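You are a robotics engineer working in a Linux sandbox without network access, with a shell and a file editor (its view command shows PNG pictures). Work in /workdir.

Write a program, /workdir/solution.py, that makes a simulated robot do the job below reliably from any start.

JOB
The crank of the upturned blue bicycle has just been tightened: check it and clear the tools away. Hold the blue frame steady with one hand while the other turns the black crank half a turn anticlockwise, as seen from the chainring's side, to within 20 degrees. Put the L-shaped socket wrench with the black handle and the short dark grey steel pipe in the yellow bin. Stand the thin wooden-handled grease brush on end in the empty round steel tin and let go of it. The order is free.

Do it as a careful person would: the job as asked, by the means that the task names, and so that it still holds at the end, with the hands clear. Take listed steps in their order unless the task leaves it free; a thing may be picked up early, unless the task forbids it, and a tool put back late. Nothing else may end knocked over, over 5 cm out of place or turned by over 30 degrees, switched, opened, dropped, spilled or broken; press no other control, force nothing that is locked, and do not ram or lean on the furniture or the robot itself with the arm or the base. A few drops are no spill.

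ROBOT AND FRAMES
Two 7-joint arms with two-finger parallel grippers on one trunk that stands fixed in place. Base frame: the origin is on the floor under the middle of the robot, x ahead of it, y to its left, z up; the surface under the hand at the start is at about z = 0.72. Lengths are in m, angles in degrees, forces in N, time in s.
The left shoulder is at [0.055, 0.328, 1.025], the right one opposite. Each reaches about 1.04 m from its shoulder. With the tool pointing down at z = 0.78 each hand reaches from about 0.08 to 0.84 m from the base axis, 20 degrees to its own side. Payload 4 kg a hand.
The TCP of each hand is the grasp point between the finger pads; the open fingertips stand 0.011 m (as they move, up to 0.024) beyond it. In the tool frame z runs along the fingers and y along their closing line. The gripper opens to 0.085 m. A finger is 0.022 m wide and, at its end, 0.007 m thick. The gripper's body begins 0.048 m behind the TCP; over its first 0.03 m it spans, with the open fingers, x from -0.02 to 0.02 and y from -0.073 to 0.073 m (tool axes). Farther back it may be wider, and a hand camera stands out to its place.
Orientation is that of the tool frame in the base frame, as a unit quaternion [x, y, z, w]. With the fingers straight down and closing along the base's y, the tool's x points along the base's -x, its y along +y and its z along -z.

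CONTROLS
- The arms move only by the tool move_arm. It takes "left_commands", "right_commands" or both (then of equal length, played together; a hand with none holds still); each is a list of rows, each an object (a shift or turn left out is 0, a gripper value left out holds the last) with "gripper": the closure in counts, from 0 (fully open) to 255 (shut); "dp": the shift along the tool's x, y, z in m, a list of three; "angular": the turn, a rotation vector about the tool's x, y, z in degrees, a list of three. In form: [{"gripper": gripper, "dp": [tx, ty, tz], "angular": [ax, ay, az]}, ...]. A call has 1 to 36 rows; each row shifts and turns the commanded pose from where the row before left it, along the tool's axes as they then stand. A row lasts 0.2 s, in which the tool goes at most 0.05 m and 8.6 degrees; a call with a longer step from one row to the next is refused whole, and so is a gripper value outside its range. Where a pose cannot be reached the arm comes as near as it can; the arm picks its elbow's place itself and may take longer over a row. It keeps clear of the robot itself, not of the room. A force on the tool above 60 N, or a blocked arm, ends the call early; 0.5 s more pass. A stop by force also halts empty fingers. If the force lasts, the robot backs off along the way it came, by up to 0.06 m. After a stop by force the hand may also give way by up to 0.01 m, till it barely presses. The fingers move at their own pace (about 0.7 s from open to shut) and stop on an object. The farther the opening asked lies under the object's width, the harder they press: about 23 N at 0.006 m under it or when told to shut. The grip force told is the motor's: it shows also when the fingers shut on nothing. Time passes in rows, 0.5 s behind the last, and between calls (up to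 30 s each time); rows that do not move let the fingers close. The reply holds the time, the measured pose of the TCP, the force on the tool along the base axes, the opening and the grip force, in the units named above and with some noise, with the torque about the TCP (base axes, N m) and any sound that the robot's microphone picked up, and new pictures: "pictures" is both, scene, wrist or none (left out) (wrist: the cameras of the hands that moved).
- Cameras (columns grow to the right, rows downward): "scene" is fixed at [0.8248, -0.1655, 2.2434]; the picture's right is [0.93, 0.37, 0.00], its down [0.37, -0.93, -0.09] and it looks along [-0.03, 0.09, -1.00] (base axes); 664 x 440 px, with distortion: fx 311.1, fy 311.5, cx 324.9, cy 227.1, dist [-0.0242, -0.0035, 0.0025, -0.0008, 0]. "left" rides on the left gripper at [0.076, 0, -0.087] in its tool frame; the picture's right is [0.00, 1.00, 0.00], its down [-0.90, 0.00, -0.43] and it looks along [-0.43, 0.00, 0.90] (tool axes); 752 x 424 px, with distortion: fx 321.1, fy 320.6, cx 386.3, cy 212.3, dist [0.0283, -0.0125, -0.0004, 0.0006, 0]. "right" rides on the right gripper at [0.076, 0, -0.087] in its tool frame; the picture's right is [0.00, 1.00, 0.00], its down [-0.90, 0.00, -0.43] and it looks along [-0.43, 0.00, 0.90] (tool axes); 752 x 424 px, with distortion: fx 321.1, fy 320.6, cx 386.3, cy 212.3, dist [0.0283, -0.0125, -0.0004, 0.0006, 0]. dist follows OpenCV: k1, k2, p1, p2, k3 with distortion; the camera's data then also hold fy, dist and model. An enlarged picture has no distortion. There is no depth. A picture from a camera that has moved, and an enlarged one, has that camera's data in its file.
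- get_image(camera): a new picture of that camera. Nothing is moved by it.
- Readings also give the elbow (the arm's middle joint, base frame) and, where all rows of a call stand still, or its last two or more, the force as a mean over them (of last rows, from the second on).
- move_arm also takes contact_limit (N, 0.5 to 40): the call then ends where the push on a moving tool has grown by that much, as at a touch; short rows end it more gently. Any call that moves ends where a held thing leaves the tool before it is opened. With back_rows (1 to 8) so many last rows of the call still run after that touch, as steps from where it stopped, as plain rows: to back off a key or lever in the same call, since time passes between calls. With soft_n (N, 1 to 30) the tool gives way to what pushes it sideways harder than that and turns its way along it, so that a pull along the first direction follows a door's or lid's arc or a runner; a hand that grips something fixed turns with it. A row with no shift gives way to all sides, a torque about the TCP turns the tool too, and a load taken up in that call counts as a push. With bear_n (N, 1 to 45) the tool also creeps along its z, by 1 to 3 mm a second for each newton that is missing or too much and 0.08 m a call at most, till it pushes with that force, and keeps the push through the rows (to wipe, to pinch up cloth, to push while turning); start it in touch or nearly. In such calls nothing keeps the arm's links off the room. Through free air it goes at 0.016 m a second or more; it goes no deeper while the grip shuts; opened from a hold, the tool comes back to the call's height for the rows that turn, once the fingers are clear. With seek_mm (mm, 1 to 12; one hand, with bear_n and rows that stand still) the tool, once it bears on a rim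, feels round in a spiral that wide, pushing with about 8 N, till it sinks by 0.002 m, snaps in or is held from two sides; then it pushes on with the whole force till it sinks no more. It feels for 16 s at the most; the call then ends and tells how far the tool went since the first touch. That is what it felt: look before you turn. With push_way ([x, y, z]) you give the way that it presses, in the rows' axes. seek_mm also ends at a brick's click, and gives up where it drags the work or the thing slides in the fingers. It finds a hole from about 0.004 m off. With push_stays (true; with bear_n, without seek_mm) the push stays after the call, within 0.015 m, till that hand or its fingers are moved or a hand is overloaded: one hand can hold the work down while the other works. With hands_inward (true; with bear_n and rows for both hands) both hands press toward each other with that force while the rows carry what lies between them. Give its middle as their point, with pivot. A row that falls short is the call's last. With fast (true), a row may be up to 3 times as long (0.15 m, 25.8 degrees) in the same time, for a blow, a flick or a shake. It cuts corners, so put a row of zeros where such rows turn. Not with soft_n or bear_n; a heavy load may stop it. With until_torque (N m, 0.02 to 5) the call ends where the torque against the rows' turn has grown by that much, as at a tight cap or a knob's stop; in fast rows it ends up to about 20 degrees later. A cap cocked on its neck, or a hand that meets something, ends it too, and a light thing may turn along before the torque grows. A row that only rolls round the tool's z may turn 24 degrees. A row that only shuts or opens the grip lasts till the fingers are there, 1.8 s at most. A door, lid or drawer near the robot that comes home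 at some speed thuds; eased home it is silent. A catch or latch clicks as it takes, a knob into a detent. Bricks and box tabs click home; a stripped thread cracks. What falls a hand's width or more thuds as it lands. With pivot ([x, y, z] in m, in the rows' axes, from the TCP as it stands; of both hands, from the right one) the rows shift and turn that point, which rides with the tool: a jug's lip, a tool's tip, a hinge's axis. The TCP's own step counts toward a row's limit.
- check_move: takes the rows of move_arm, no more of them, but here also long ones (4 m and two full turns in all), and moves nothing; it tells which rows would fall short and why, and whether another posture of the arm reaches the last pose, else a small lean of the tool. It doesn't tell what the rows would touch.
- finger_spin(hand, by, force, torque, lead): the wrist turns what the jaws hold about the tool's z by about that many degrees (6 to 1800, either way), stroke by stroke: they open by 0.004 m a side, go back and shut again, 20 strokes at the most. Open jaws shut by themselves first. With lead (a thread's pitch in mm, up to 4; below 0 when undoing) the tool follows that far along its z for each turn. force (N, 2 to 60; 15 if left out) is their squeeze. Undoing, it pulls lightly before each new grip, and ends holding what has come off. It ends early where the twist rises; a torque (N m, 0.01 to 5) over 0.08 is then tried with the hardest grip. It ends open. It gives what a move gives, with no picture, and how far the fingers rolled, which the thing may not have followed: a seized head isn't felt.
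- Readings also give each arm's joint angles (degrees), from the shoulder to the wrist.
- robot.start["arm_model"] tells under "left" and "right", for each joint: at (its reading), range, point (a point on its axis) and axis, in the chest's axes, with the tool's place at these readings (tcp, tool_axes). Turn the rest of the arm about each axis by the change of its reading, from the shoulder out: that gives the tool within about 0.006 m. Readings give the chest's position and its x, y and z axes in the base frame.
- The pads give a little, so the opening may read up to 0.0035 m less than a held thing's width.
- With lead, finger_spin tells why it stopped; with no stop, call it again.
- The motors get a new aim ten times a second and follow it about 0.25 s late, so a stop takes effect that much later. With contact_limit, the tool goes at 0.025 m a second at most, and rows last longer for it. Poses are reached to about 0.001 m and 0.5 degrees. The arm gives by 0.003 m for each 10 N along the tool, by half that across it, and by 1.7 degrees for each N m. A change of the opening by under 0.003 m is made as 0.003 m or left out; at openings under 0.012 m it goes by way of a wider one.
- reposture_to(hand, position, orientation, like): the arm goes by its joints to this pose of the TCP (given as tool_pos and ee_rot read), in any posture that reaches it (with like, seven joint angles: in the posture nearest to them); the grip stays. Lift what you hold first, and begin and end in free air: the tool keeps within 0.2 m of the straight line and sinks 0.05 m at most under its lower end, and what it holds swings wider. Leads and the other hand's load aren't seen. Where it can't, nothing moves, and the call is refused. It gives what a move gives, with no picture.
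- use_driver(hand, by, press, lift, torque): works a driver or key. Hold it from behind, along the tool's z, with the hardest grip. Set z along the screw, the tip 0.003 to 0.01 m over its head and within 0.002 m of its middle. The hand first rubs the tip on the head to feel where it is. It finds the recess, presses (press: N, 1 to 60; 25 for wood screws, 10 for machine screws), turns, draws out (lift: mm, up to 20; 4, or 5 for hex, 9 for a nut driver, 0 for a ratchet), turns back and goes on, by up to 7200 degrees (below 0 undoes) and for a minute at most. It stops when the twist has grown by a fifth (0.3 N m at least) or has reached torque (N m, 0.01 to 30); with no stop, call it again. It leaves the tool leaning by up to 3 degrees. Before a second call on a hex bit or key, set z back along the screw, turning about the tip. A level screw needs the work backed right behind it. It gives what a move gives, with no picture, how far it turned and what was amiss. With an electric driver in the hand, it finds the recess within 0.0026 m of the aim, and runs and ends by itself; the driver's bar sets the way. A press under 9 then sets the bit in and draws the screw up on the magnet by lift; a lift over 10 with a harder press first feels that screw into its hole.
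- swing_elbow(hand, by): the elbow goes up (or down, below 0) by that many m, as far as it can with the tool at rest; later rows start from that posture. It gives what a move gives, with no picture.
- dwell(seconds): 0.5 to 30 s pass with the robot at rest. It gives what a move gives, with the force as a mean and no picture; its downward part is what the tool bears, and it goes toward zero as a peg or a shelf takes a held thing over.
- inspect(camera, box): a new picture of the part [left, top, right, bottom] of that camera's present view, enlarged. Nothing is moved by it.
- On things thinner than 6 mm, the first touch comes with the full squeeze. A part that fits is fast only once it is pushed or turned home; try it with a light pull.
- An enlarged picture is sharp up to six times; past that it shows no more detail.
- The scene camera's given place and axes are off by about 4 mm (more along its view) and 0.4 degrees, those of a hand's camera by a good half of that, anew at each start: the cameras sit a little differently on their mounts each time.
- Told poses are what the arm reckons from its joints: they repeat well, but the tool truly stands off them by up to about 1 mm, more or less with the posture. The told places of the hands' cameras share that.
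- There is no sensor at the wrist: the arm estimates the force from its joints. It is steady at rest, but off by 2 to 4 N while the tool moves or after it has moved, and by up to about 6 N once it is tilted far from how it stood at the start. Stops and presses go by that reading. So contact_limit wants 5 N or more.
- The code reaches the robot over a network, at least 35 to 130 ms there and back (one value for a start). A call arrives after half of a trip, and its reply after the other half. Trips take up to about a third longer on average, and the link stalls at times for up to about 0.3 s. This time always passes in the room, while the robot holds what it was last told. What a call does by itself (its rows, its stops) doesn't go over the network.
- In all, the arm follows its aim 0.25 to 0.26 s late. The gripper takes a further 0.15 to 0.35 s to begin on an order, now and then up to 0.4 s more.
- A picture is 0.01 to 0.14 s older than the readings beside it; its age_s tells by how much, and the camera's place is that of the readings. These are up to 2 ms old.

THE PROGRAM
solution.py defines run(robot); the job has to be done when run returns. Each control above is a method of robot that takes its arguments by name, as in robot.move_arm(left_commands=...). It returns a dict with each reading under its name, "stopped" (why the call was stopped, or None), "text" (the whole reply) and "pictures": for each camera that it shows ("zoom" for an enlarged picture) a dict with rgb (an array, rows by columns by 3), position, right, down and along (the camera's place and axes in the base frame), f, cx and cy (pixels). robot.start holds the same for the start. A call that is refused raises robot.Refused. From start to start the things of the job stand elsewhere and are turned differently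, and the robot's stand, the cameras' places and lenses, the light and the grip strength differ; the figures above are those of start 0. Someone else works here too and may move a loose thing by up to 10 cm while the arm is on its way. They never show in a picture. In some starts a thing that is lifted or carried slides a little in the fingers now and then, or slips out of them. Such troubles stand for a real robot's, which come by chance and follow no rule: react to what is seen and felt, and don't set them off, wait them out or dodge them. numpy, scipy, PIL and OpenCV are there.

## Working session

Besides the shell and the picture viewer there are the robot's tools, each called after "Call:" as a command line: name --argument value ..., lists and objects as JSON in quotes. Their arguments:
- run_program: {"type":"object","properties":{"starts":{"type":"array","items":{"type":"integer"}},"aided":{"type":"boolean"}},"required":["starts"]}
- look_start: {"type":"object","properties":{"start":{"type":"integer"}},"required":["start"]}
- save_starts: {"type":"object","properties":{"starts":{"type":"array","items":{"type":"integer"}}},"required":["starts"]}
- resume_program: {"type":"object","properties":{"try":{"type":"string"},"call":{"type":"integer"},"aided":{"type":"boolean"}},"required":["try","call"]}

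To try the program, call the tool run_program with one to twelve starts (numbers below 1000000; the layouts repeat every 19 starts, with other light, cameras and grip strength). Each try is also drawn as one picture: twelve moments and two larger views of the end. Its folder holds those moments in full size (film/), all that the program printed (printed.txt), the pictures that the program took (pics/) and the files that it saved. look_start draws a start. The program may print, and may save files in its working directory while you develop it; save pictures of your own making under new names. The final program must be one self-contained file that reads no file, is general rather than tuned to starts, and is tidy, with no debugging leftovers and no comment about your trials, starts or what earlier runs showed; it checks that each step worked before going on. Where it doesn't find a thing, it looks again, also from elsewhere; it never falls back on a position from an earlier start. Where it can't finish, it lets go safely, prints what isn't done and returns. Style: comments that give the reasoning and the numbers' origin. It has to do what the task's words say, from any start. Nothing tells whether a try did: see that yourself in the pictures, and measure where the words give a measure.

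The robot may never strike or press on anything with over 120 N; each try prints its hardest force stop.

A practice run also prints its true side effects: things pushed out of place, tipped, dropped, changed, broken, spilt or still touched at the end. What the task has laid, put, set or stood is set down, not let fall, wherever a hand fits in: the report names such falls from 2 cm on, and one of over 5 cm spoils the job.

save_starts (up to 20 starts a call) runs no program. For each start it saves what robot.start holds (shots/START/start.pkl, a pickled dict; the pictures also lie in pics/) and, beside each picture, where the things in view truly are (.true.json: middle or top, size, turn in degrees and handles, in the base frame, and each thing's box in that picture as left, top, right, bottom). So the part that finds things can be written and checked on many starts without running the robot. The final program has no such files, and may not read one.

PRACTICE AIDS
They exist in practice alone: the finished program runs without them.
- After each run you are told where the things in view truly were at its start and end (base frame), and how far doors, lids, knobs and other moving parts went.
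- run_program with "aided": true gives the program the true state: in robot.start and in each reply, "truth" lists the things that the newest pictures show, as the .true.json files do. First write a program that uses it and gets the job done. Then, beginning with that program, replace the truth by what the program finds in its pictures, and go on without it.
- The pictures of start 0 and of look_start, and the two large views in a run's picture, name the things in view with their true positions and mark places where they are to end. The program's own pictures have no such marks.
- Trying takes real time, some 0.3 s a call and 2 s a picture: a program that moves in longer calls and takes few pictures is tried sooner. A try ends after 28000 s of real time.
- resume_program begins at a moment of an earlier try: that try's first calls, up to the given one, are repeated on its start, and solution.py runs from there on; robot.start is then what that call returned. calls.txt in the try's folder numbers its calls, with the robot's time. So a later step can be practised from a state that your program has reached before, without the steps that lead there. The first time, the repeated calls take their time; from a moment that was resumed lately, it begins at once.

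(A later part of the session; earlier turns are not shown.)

```bash
cd /workdir && cat dev/fake.py dev/dv.py dev/xlib.py dev/mont.py
```

```text
"""kinematic stand-in for the robot, to catch plain bugs and time the planner"""
import pickle,json,sys,time,numpy as np,runpy
from scipy.spatial.transform import Rotation
g=runpy.run_path('/workdir/solution.py')
globals().update({k:v for k,v in g.items() if not k.startswith('__')})
class Fake:
    class Refused(Exception): pass
    def __init__(s,n):
        s.start=pickle.load(open(f'/workdir/shots/{n}/start.pkl','rb')); s.S={k:v for k,v in s.start.items() if k!='pictures'}
        s.T={}
        for c in('left','right','scene'):
            for x in json.load(open(f'/workdir/shots/{n}/pics/000_{c}.true.json'))['things']: s.T[x['name']]=x
        s.K={h:Chain(s.start,h) for h in('left','right')}; s.q={h:s.K[h].zero[None].copy() for h in s.K}; s.cmd={h:s.K[h].tool.copy() for h in s.K}; s.held={}
    def out(s,h):
        T=s.K[h].forward(s.q[h])[0][0]; s.S=dict(s.S); s.S[h+'_tool_pos']=T[:3,3].round(4).tolist(); s.S[h+'_ee_rot']=Rotation.from_matrix(T[:3,:3]).as_quat().tolist(); s.S[h+'_joint angles']=np.degrees(s.q[h][0]).tolist(); s.S['time_s']=time.process_time()
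        if h in s.held:
            n,H=s.held[h]; P=T@H; s.T[n]['centre']=P[:3,3].round(3).tolist(); s.T[n]['yaw']=round(heading(P))
        return s.S
    def move_arm(s,**kw):
        h='left' if 'left_commands' in kw else 'right'
        for r in kw[h+'_commands']:
            assert np.linalg.norm(r.get('dp',0))<=0.05 and np.linalg.norm(r.get('angular',0))<=8.6
            s.cmd[h]=s.cmd[h]@shift(*r.get('dp',(0,0,0)))@turn(np.array(r.get('angular',(0,0,0)),float),1); s.q[h],ok=s.K[h].solve(s.cmd[h],s.q[h],5)
            if 'gripper' in r:
                o=(255-r['gripper'])*0.000335; s.held.pop(h,None)
                if o==0:
                    p=s.cmd[h][:3,3]; o=0.05 if h=='left' else 0.018
                    if p[2]<0.9:
                        n=min((WRENCH,PIPE,BRUSH),key=lambda t:np.linalg.norm(p-s.T[t.name]['centre'])); o=2*n.radius
                        s.held[h]=n.name,inverse(s.cmd[h])@shift(*s.T[n.name]['centre'])@turn(Z,s.T[n.name]['yaw'])
                s.S[h+'_opening']=round(o,4)
        if not ok[0]: print('   !! short'); s.cmd[h]=s.K[h].forward(s.q[h])[0][0]
        return s.out(h)
    def reposture_to(s,hand,position,orientation,like):
        T=shift(*position); T[:3,:3]=Rotation.from_quat(orientation).as_matrix(); s.cmd[hand]=T; s.q[hand],_=s.K[hand].solve(T,np.radians([like])); return s.out(hand)
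    def get_image(s,camera): return {'truth':list(s.T.values())}
for n in sys.argv[1:]:
    print('=== start',n); t=time.process_time()
    try: run(Fake(int(n)))
    except Exception as e:
        import traceback; traceback.print_exc(file=sys.stdout)
    print('=== cpu',round(time.process_time()-t,1))
import pickle,numpy as np,cv2,sys
from scipy.spatial.transform import Rotation as Rot
def L(run,n): 
    import glob
    return pickle.load(open(glob.glob(f'/workdir/runs/{run:03d}_*/{n}.pkl')[0],'rb'))
def proj(p,P):
    P=np.asarray(P,float); d=P-p['position']; z=d@p['along']; x=d@p['right']/z; y=d@p['down']/z
    if 'dist' in p:
        k1,k2,p1,p2,k3=p['dist']; r2=x*x+y*y; g=1+k1*r2+k2*r2*r2
        x,y=x*g+2*p1*x*y+p2*(r2+2*x*x),y*g+p1*(r2+2*y*y)+2*p2*x*y
    return np.stack([p['cx']+p['f']*x,p['cy']+p.get('fy',p['f'])*y],-1)
def ray(p,uv):
    uv=np.asarray(uv,float)
    if 'dist' in p:
        K=np.array([[p['f'],0,p['cx']],[0,p['fy'],p['cy']],[0,0,1]])
        x,y=cv2.undistortPoints(uv.reshape(1,1,2),K,np.array(p['dist'])).ravel()
    else: x=(uv[0]-p['cx'])/p['f']; y=(uv[1]-p['cy'])/p['f']
    d=p['along']+x*p['right']+y*p['down']; return d/np.linalg.norm(d)
def tri(obs):
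    A=np.zeros((3,3));b=np.zeros(3)
    for p,uv in obs:
        d=ray(p,uv);M=np.eye(3)-np.outer(d,d);A+=M;b+=M@p['position']
    P=np.linalg.solve(A,b)
    return P,[np.round(proj(p,P)-uv,1) for p,uv in obs]
def ortho(p,O,U,V,ur,vr,res,grid=0.01):
    """picture of the plane O+u U+v V, u rightwards, v upwards, with a grid"""
    O,U,V=map(lambda a:np.array(a,float),(O,U,V))
    us=np.arange(ur[0],ur[1],res); vs=np.arange(vr[1],vr[0],-res)
    P=O+us[None,:,None]*U+vs[:,None,None]*V
    m=proj(p,P).astype(np.float32)
    im=cv2.remap(p['rgb'],m[...,0],m[...,1],cv2.INTER_CUBIC)
    if grid:
        ov=im.copy()
        for k in range(int(np.ceil(ur[0]/grid)),int(ur[1]/grid)+1):
            c=int(round((k*grid-ur[0])/res)); cv2.line(ov,(c,0),(c,len(vs)),(0,255,0) if k%5==0 else (0,255,255),1)
            if k%5==0: cv2.putText(im,'%d'%round(k*grid*1000),(c+2,12),0,0.4,(255,0,255),1); cv2.putText(ov,'%d'%round(k*grid*1000),(c+2,12),0,0.4,(255,0,255),1)
        for k in range(int(np.ceil(vr[0]/grid)),int(vr[1]/grid)+1):
            c=int(round((vr[1]-k*grid)/res)); cv2.line(ov,(0,c),(len(us),c),(0,255,0) if k%5==0 else (0,255,255),1)
            if k%5==0: cv2.putText(im,'%d'%round(k*grid*1000),(2,c-2),0,0.4,(255,0,255),1); cv2.putText(ov,'%d'%round(k*grid*1000),(2,c-2),0,0.4,(255,0,255),1)
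        im=cv2.addWeighted(im,0.75,ov,0.25,0)
    return im
def save(ims,cols=2,name='m'):
    w=max(i.shape[1] for i in ims);h=max(i.shape[0] for i in ims)
    W=np.zeros((h*((len(ims)+cols-1)//cols),w*cols,3),np.uint8)
    for k,i in enumerate(ims):
        if i.ndim==2: i=np.dstack([i]*3)
        W[h*(k//cols):h*(k//cols)+i.shape[0],w*(k%cols):w*(k%cols)+i.shape[1]]=i
    cv2.imwrite(f'/workdir/v/{name}.png',W[...,::-1])
def tool(p,h):
    s=p['state']; return np.array(s[h+'_tool_pos']),Rot.from_quat(s[h+'_ee_rot']).as_matrix()
import numpy as np, pickle, cv2, os, time
from scipy.spatial.transform import Rotation as Rot
def unit(v):
    v=np.asarray(v,float); return v/np.linalg.norm(v)
CAM_P=np.array([0.076,0,-0.087])
def cam_R():
    a=unit([-0.4313,0,0.9022]); r=np.array([0,1.,0]); d=np.cross(a,r)
    return np.stack([r,d,a],1)
def look_pose(cam,target,right=(0,1,0)):
    a=unit(np.array(target,float)-cam); r=np.array(right,float); r=unit(r-a*(r@a)); d=np.cross(a,r)
    R=np.stack([r,d,a],1)@cam_R().T
    return np.array(cam)-R@CAM_P,R
def frame(z,y):
    z=unit(z); y=np.array(y,float); y=unit(y-z*(y@z)); return np.stack([np.cross(y,z),y,z],1)
class X:
    def __init__(s,robot):
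        s.r=robot; s.last=robot.start; s.n=0; s.log=[]
    def pose(s,h):
        return np.array(s.last[h+'_tool_pos']),Rot.from_quat(s.last[h+'_ee_rot']).as_matrix()
    def rows(s,h,way,step=0.045,ang=8.0,grip=None):
        p,R=s.pose(h); out=[]
        for P,Q in way:
            P=np.array(P,float)
            rv=Rot.from_matrix(R.T@Q).as_rotvec()
            n=max(1,int(np.ceil(max(np.linalg.norm(P-p)/step,np.degrees(np.linalg.norm(rv))/ang))))
            d=(P-p)/n; dR=Rot.from_rotvec(rv/n).as_matrix()
            for i in range(n):
                row={'dp':(R.T@d).tolist(),'angular':np.degrees(rv/n).tolist()}
                if grip is not None: row['gripper']=grip
                out.append(row); R=R@dR
            p=P;R=Q
        return out
    def go(s,h,way,step=0.045,ang=8.0,grip=None,**kw):
        rows=s.rows(h,way,step,ang,grip)
        for i in range(0,len(rows),36):
            s.last=s.r.move_arm(**{h+'_commands':rows[i:i+36]},**kw)
            if s.last['stopped']: break
        s.rep(h,way[-1]); return s.last
    def grip(s,h,g):
        s.last=s.r.move_arm(**{h+'_commands':[{'gripper':g}]}); s.rep(h)
    def rep(s,h,goal=None):
        p,R=s.pose(h); e=''
        if goal is not None: e='err %s mm %.1f deg'%(np.round((p-goal[0])*1000,1),np.degrees(Rot.from_matrix(R.T@goal[1]).magnitude()))
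        L=s.last
        print('t=%.1f'%L['time_s'],h,p,e,'q',L[h+'_joint angles'],'F',L[h+'_force'],'M',L[h+'_moment'],'open',L[h+'_opening'],L[h+'_grip_force'],'stop',L['stopped'])
    def pic(s,cam,name,box=None):
        r=s.r.get_image(camera=cam) if box is None else s.r.inspect(camera=cam,box=list(box))
        p=r['pictures'][cam if box is None else 'zoom']
        p=dict(p); p['state']={k:v for k,v in s.last.items() if k not in('pictures',)}; p['truth']=r.get('truth')
        pickle.dump(p,open(name+'.pkl','wb'))
        return r
import sys
from PIL import Image
out=sys.argv[1]; cols=int(sys.argv[2]); fs=sys.argv[3:]
flip=False; sc=1
while fs[0].startswith('-'):
    if fs[0]=='-f': flip=True
    else: sc=float(fs[0][2:])
    fs=fs[1:]
ims=[Image.open(f).convert('RGB') for f in fs]
if flip: ims=[i.rotate(180) for i in ims]
if sc!=1: ims=[i.resize((int(i.width*sc),int(i.height*sc)),Image.LANCZOS) for i in ims]
w=max(i.width for i in ims);h=max(i.height for i in ims)
W=Image.new('RGB',(w*cols,h*((len(ims)+cols-1)//cols)))
for k,i in enumerate(ims): W.paste(i,(w*(k%cols),h*(k//cols)))
W.save(out)
```

```bash
cd /workdir && ls runs/006_start8 runs/006_start8/film runs/006_start8/pics | head -80; tail -c 9000 runs/006_start8/printed.txt | cut -c1-220
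```

```text
runs/006_start8:
calls.txt
film
film.png
pics
printed.txt
solution.py

runs/006_start8/film:
00_0s.png
01_17s.png
02_47s.png
03_60s.png
04_68s.png
05_83s.png
06_96s.png
07_124s.png
08_141s.png
09_168s.png
10_202s.png
11_219s.png

runs/006_start8/pics:
000_left.json
000_left.png
000_right.json
000_right.png
000_scene.json
000_scene.png
005_scene.json
005_scene.png
028_scene.json
028_scene.png
030_scene.json
030_scene.png
032_scene.json
032_scene.png
034_scene.json
034_scene.png
036_scene.json
036_scene.png
038_scene.json
038_scene.png
050_scene.json
050_scene.png
056_right.json
056_right.png
060_right.json
060_right.png
065_right.json
065_right.png
076_scene.json
076_scene.png
087_left.json
087_left.png
089_left.json
089_left.png
094_left.json
094_left.png
098_left.json
098_left.png
100_left.json
100_left.png
104_left.json
104_left.png
105_scene.json
105_scene.png
113_right.json
113_right.png
115_right.json
115_right.png
119_right.json
119_right.png
123_right.json
123_right.png
126_right.json
126_right.png
129_right.json
129_right.png
130_scene.json
 0.0971, 1.2361] q 14 44 -37 64 -59 -20 15 F [-0.2, -1.0, 0.8] o 0.0502 
   #34 t=78 move l n=1 [0.9644, 0.2876, 1.1272] q 7 53 -4 67 -35 -36 92 F [0.9, -1.5, 0.2] o 0.0851 
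   #35 t=79 move l n=6 [0.7476, 0.2494, 1.1277] q 13 32 -8 112 -34 -62 82 F [0.0, -2.3, -2.3] o 0.0851 
   #36 t=83 repo l n=0 [0.6084, 0.3498, 1.1311] q -13 2 -12 123 -14 -9 58 F [1.4, -1.4, -1.7] o 0.0851 
   #37 t=86 repo l n=0 [0.4693, 0.4502, 1.1357] q -24 -7 1 106 -14 49 58 F [0.6, -0.1, -1.0] o 0.0851 
   #38 t=89 repo l n=0 [0.33, 0.5501, 1.1404] q -38 5 2 84 0 91 40 F [0.0, -1.2, -1.8] o 0.0851 
   #40 t=93 move r n=1 [0.8236, 0.0971, 1.2363] q 14 44 -36 64 -59 -20 15 F [-0.7, -1.8, 0.7] o 0.0333 
   #41 t=96 repo r n=0 [0.7982, -0.0514, 1.0904] q -6 42 -28 70 -35 24 24 F [-0.2, -0.5, -0.1] o 0.0333 
   #42 t=100 repo r n=0 [0.7729, -0.1972, 0.9445] q 16 58 8 32 1 80 1 F [0.6, -0.2, -1.0] o 0.0333 
   #43 t=101 move r n=2 [0.7729, -0.1964, 0.906] q 16 59 8 38 1 74 0 F [-0.3, -2.9, 0.2] o 0.0333 
   socket wrench [0.803, -0.172, 0.73] -168.0 90 [0.72, 0.741] in hand [  4.5 -41.8 175.2]
   #45 t=102 move r n=3 [0.7849, -0.2024, 0.7955] q 16 66 8 43 1 62 -1 F [1.4, -0.6, 0.6] o 0.0333 
   #46 t=104 move r n=1 [0.7829, -0.2025, 0.7898] q 16 66 8 44 1 61 -1 F [0.6, -1.2, -0.3] o 0.0333 
   socket wrench [0.803, -0.172, 0.73] -168.0 90 [0.72, 0.741] in hand [ 16.2 -33.7  59.3]
   #48 t=107 move r n=2 cl [0.7928, -0.2062, 0.7522] q 15 70 8 42 1 58 -1 F [0.4, -1.0, -0.1] o 0.0333 
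   #49 t=108 move r n=1 [0.7928, -0.2065, 0.7509] q 15 70 8 42 1 58 -1 F [0.0, -1.8, 0.2] o 0.0205 
   #50 t=109 move r n=4 [0.7934, -0.2059, 0.7922] q 15 67 8 40 1 63 -1 F [-0.4, -1.2, -1.9] o 0.0205 
   socket wrench [0.803, -0.172, 0.771] -169.0 90 [0.761, 0.782] in hand [ 13.  -34.   19.2]
   #52 t=111 move r n=4 [0.7929, -0.2072, 0.9031] q 15 63 8 29 1 78 0 F [0.7, -1.0, -2.6] o 0.0205 
   #53 t=112 move r n=1 [0.7933, -0.2053, 0.9059] q 15 63 8 29 1 78 0 F [-0.4, -0.3, -3.1] o 0.0205 
   #54 t=116 move r n=18 [0.3427, 0.068, 0.905] q 67 29 7 97 12 50 -38 F [0.3, -1.5, -3.8] o 0.0205 
   #55 t=117 move r n=1 [0.3428, 0.0679, 0.9051] q 67 29 7 97 12 50 -38 F [-0.4, -1.3, -3.8] o 0.0205 
   #56 t=118 move r n=5 [0.344, 0.0678, 0.7812] q 68 42 8 103 13 32 -42 F [0.8, 0.3, -1.9] o 0.0205 
   #57 t=121 move r n=1 cl [0.3439, 0.0678, 0.751] q 68 45 9 104 13 28 -43 F [0.7, -1.7, -1.3] o 0.0205 stopped in row 1 (right hand): the force on the tool changed by as much as was asked; the commanded pose now lies on
   #58 t=122 move r n=1 [0.344, 0.0679, 0.7511] q 68 45 9 104 13 28 -43 F [0.6, -1.5, 1.1] o 0.0281 
   #59 t=124 move r n=9 [0.3423, 0.0686, 0.905] q 67 29 7 97 12 50 -38 F [0.4, -1.2, -1.4] o 0.0281 
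   #61 t=130 move r n=2 [0.3421, 0.0687, 0.9447] q 66 26 6 94 11 56 -36 F [1.0, -2.5, -0.5] o 0.0281 
   #62 t=131 move r n=1 [0.3436, 0.069, 0.945] q 67 27 6 93 11 57 -37 F [1.1, -2.3, -0.3] o 0.0281 
   #63 t=133 repo r n=0 [0.3372, -0.241, 1.0429] q 24 -2 0 109 7 72 -13 F [0.0, -1.3, -1.2] o 0.0281 
   #64 t=137 repo r n=0 [0.3304, -0.5501, 1.1402] q -39 5 0 84 0 91 39 F [-1.2, -0.5, 0.3] o 0.0281 
   #65 t=138 move l n=1 [0.3302, 0.5499, 1.1404] q -38 5 2 84 0 91 40 F [-0.5, -1.3, 0.3] o 0.0337 
   #66 t=141 repo l n=0 [0.3506, 0.3248, 1.042] q -25 4 -29 104 3 77 69 F [0.1, 0.3, -1.7] o 0.0337 
   #67 t=143 repo l n=0 [0.3713, 0.0997, 0.9446] q -20 32 -68 107 22 56 96 F [-0.5, 0.8, 0.1] o 0.0337 
   #68 t=144 move l n=2 [0.371, 0.0997, 0.9051] q -17 35 -63 111 25 50 94 F [0.2, -2.1, 0.6] o 0.0337 
   socket wrench [0.343, 0.104, 0.73] -150.0 90 [0.72, 0.741] in hand [ -8.3  41.6 172.2]
   #70 t=145 move l n=3 [0.3669, 0.0884, 0.7934] q -4 45 -48 118 38 32 84 F [0.2, -0.1, 0.7] o 0.0337 
   socket wrench [0.343, 0.104, 0.73] -150.0 90 [0.72, 0.741] in hand [ 2.3 33.9 60.6]
   #72 t=148 move l n=2 cl [0.363, 0.0791, 0.7497] q 2 48 -40 119 43 24 80 F [0.5, -0.2, 0.8] o 0.0337 
   #73 t=149 move l n=1 [0.3631, 0.0791, 0.7498] q 2 48 -40 119 43 24 80 F [0.4, -0.5, 0.8] o 0.0205 
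   #74 t=151 move l n=4 [0.3637, 0.0796, 0.7896] q -2 45 -47 118 38 31 83 F [-2.3, -1.3, -3.8] o 0.0205 
   socket wrench [0.344, 0.104, 0.77] -150.0 90 [0.76, 0.781] in hand [ 2.  33.4 15.7]
   #76 t=152 move l n=4 [0.3628, 0.0792, 0.9053] q -13 35 -63 111 25 49 91 F [0.7, -0.6, -3.6] o 0.0205 
   #77 t=158 move l n=24 [0.5246, 0.39, 0.9044] q -1 26 -4 104 22 44 -23 F [0.2, -0.2, -4.4] o 0.0205 
   socket wrench [0.534, 0.361, 0.883] 7.0 86 [0.869, 0.897] in hand [ 2.9 33.8 15.3]
   #79 t=164 move l n=4 cl [0.5247, 0.3902, 0.7548] q 5 42 6 112 28 20 -35 F [0.0, 1.1, -2.1] o 0.0205 
  left above plan -0.0030064458964498275
   socket wrench [0.534, 0.361, 0.735] 8.0 88 [0.721, 0.748] in hand [ 2.7 33.6 13.8]
   #81 t=166 move l n=1 [0.5248, 0.3901, 0.755] q 5 42 6 112 28 20 -35 F [0.0, 1.4, 0.3] o 0.0281 
   #82 t=168 move l n=8 [0.5243, 0.3905, 0.9052] q -2 25 -4 105 22 44 -24 F [0.0, 0.1, -1.6] o 0.0281 
   socket wrench [0.534, 0.361, 0.734] 8.0 90 [0.724, 0.745] in hand [-22.9  65.2 159.7]
   #85 t=171 move l n=2 [0.5247, 0.3903, 0.9451] q -3 22 -5 101 20 50 -21 F [0.4, 0.3, -2.1] o 0.0281 
   #86 t=173 repo l n=0 [0.4267, 0.4702, 1.0425] q -17 10 -4 96 10 71 4 F [1.0, 1.0, -1.7] o 0.0281 
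   #87 t=175 repo l n=0 [0.3297, 0.5503, 1.1404] q -35 4 5 85 0 91 40 F [-1.1, -0.6, -0.9] o 0.0281 
   #88 t=176 move r n=1 [0.3303, -0.5498, 1.1404] q -39 5 0 84 0 91 39 F [-0.1, -1.1, 0.1] o 0.0373 
   #89 t=180 repo r n=0 [0.7998, -0.2548, 0.9451] q -2 48 -8 57 -3 51 21 F [-0.4, -0.8, -0.4] o 0.0373 
   #90 t=182 move r n=2 [0.8004, -0.2537, 0.9051] q -2 50 -8 60 -3 45 22 F [-0.3, -0.7, -0.8] o 0.0373 
   steel pipe [0.847, -0.234, 0.732] -157.0 0 [0.72, 0.745] in hand [-2.950e+01 -1.000e-01  1.779e+02]
   #92 t=183 move r n=3 [0.8219, -0.2448, 0.7869] q -1 62 -9 60 -3 35 24 F [0.8, -1.5, -1.1] o 0.0373 
   steel pipe [0.847, -0.234, 0.732] -157.0 0 [0.72, 0.745] in hand [ 0.6 -0.1 61.3]
   #94 t=186 move r n=2 cl [0.8408, -0.2368, 0.7471] q 0 68 -8 54 -3 34 23 F [-0.8, -1.5, -0.3] o 0.037 
   #95 t=187 move r n=1 [0.8408, -0.2371, 0.7473] q 0 68 -8 54 -3 34 23 F [-0.5, -2.0, 0.1] o 0.0248 
   #96 t=188 move r n=4 [0.8403, -0.2365, 0.7877] q 0 64 -8 53 -3 38 23 F [-0.6, -1.5, -3.6] o 0.0248 
   steel pipe [0.846, -0.233, 0.772] -157.0 0 [0.76, 0.785] in hand [-0.9 -1.  17. ]
   #98 t=190 move r n=4 [0.8403, -0.2371, 0.9051] q 1 57 -8 47 -2 52 21 F [-0.1, -1.9, -3.3] o 0.0248 
   #99 t=196 move r n=24 [0.5176, 0.4006, 0.9053] q 64 64 14 36 -7 46 -56 F [-0.6, -1.1, -2.7] o 0.0248 
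   steel pipe [0.522, 0.409, 0.888] -172.0 24 [0.871, 0.906] in hand [-3.4  0.  19.4]
   #101 t=202 move r n=4 cl [0.5176, 0.4013, 0.7757] q 65 72 14 42 -8 33 -56 F [0.0, -0.3, -2.1] o 0.0248 stopped in row 4 (right hand): the force on the tool changed by as much as was asked; the commanded pose now lies 
  left above plan 0.026672959739001745
   steel pipe [0.523, 0.409, 0.759] -172.0 24 [0.741, 0.777] in hand [-2.1  0.5 19. ]
   #103 t=203 move r n=1 [0.5181, 0.4017, 0.777] q 65 72 14 42 -8 33 -57 F [-0.7, 0.1, 1.4] o 0.0317 
   #104 t=205 move r n=7 [0.5174, 0.4012, 0.9044] q 64 64 15 35 -7 47 -56 F [0.3, -1.5, -1.1] o 0.0317 
   steel pipe [0.521, 0.431, 0.736] -172.0 90 [0.724, 0.749] in hand [-66.2  41.7 152.1]
   #107 t=207 move r n=1 [0.5172, 0.401, 0.9054] q 64 64 15 35 -7 47 -57 F [-0.3, -1.1, -1.2] o 0.0248 
   #108 t=208 move r n=2 [0.517, 0.4018, 0.9455] q 64 63 15 30 -7 53 -57 F [0.0, 0.0, -0.1] o 0.0248 
   #109 t=211 repo r n=0 [0.4441, 0.1273, 0.9453] q 75 41 29 73 1 62 -93 F [-1.1, -0.9, -1.0] o 0.0248 
   #110 t=213 repo r n=0 [0.3696, -0.1473, 0.9454] q 76 30 40 100 7 71 -124 F [-0.3, -1.7, -1.6] o 0.0248 
   #111 t=214 move r n=2 [0.3701, -0.1475, 0.9051] q 75 34 38 103 5 65 -125 F [-0.1, -0.8, -1.2] o 0.0248 
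   grease brush [0.382, -0.243, 0.727] -83.0 0 [0.719, 0.734] in hand [-6.500e+00  1.000e-01  2.023e+02]
   #113 t=216 move r n=4 [0.374, -0.175, 0.7862] q 69 47 34 111 1 45 -124 F [-0.1, -1.1, 1.1] o 0.0248 
   grease brush [0.332, -0.234, 0.727] -83.0 3 [0.719, 0.736] in hand [16.5 49.  78. ]
   #115 t=218 move r n=2 cl [0.3764, -0.1972, 0.7477] q 66 51 33 114 0 37 -123 F [0.3, -1.4, -0.8] o 0.0248 
   #116 t=219 move r n=1 [0.3764, -0.197, 0.7478] q 66 51 33 114 0 37 -123 F [0.2, -1.5, -0.9] o 0.0 
Traceback (most recent call last):
  File "solution.py", line 821, in run
    job.stand_brush()
    ~~~~~~~~~~~~~~~^^
  File "solution.py", line 800, in stand_brush
    hold = self.take(BRUSH, arm, grasp, posture)
  File "solution.py", line 670, in take
    raise Trouble(f"the fingers met {arm.opening:.3f} m, which is not the {tool.name}")
<run_path>.Trouble: the fingers met 0.000 m, which is not the grease brush
```

View /workdir/runs/006_start8/film.png

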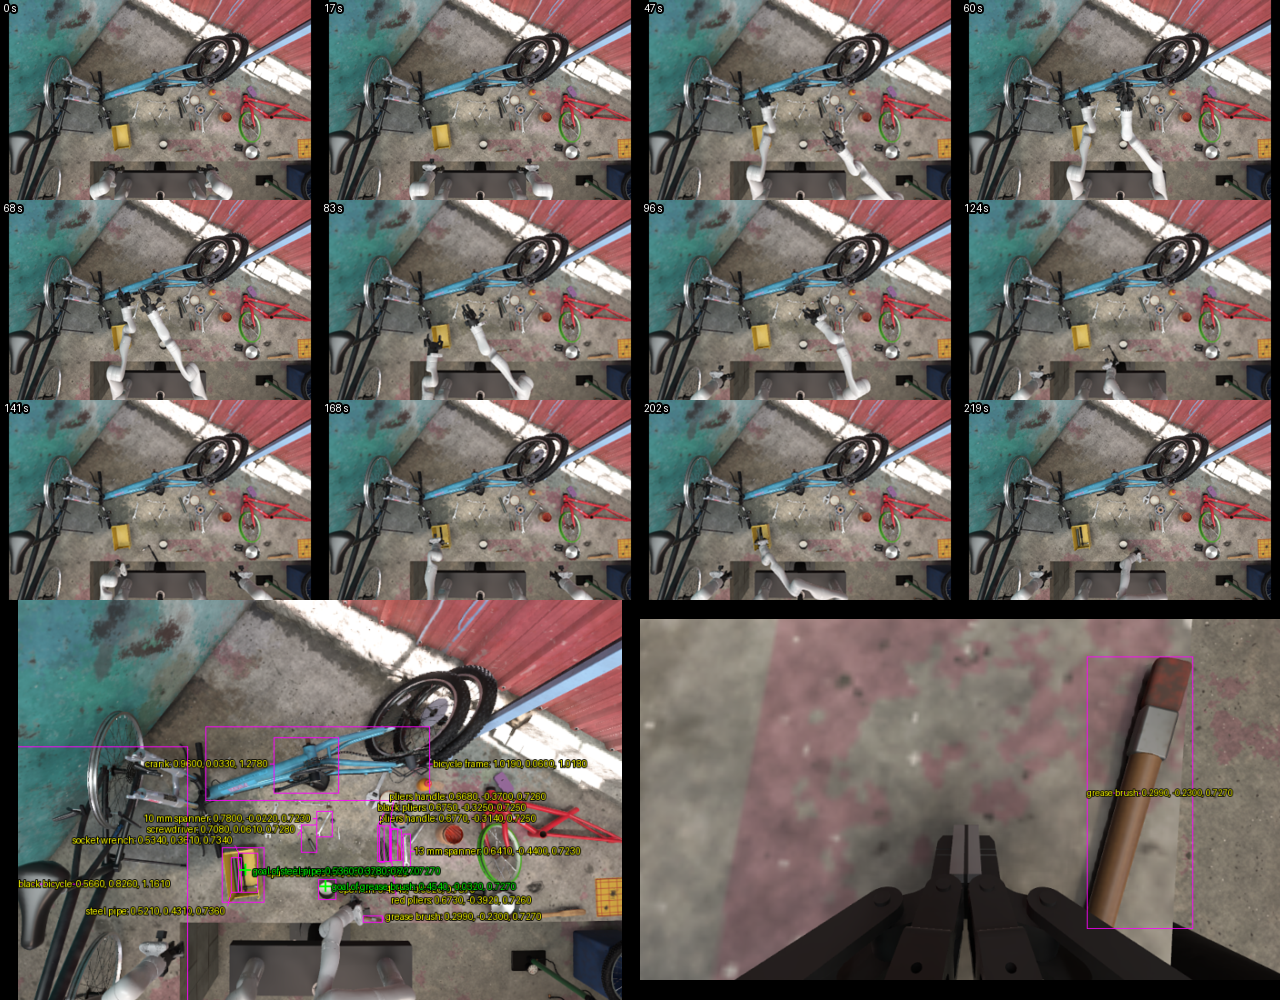

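```bash
cd /workdir && OMP_NUM_THREADS=1 python3 dev/fake.py 1 5 10 2>&1 | grep -v "^  File\|^    \^\|^    ~" | awk '/=== start/{print; n=0} {buf[n%12]=$0; n++} /Trouble|=== cpu/{if($0 ~ /Trouble: /){for(i=n-12;i<n;i++) print buf[i%12]}}' | cut -c1-200; python3 - <<'E'
import pickle
s=pickle.load(open('/workdir/shots/0/start.pkl','rb'))
print(s['arm_model']['left']['range'])
E
```

```text
=== start 1
   !! short
   #52 t=3 move l n=3 [0.7223, -0.1182, 0.8518] q 42 76 19 11 -2 80 -55 F [0.0, 0.0, 0.0] o 0.021 
Traceback (most recent call last):
<run_path>.Trouble: the left hand did not get to its place (out of reach)
=== start 5
   !! short
   #52 t=6 move l n=3 [0.7224, -0.1184, 0.8519] q 42 76 19 11 -2 79 -55 F [0.0, 0.0, 0.0] o 0.021 
Traceback (most recent call last):
<run_path>.Trouble: the left hand did not get to its place (out of reach)
=== start 10
   !! short
   #52 t=9 move l n=3 [0.7077, -0.161, 0.8483] q 49 78 25 11 1 77 -63 F [0.0, 0.0, 0.0] o 0.021 
Traceback (most recent call last):
<run_path>.Trouble: the left hand did not get to its place (out of reach)
[[-175.0, 175.0], [-126.0, 126.0], [-175.0, 175.0], [2.0, 145.0], [-175.0, 175.0], [-117.0, 117.0], [-175.0, 175.0]]
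```

```bash
cd /workdir && python3 dev/mont.py v/m.png 2 shots/6/pics/000_left.png shots/6/pics/000_right.png shots/10/pics/000_left.png shots/10/pics/000_right.png shots/1/pics/000_left.png shots/1/pics/000_right.png
```

```text
(no output)
```

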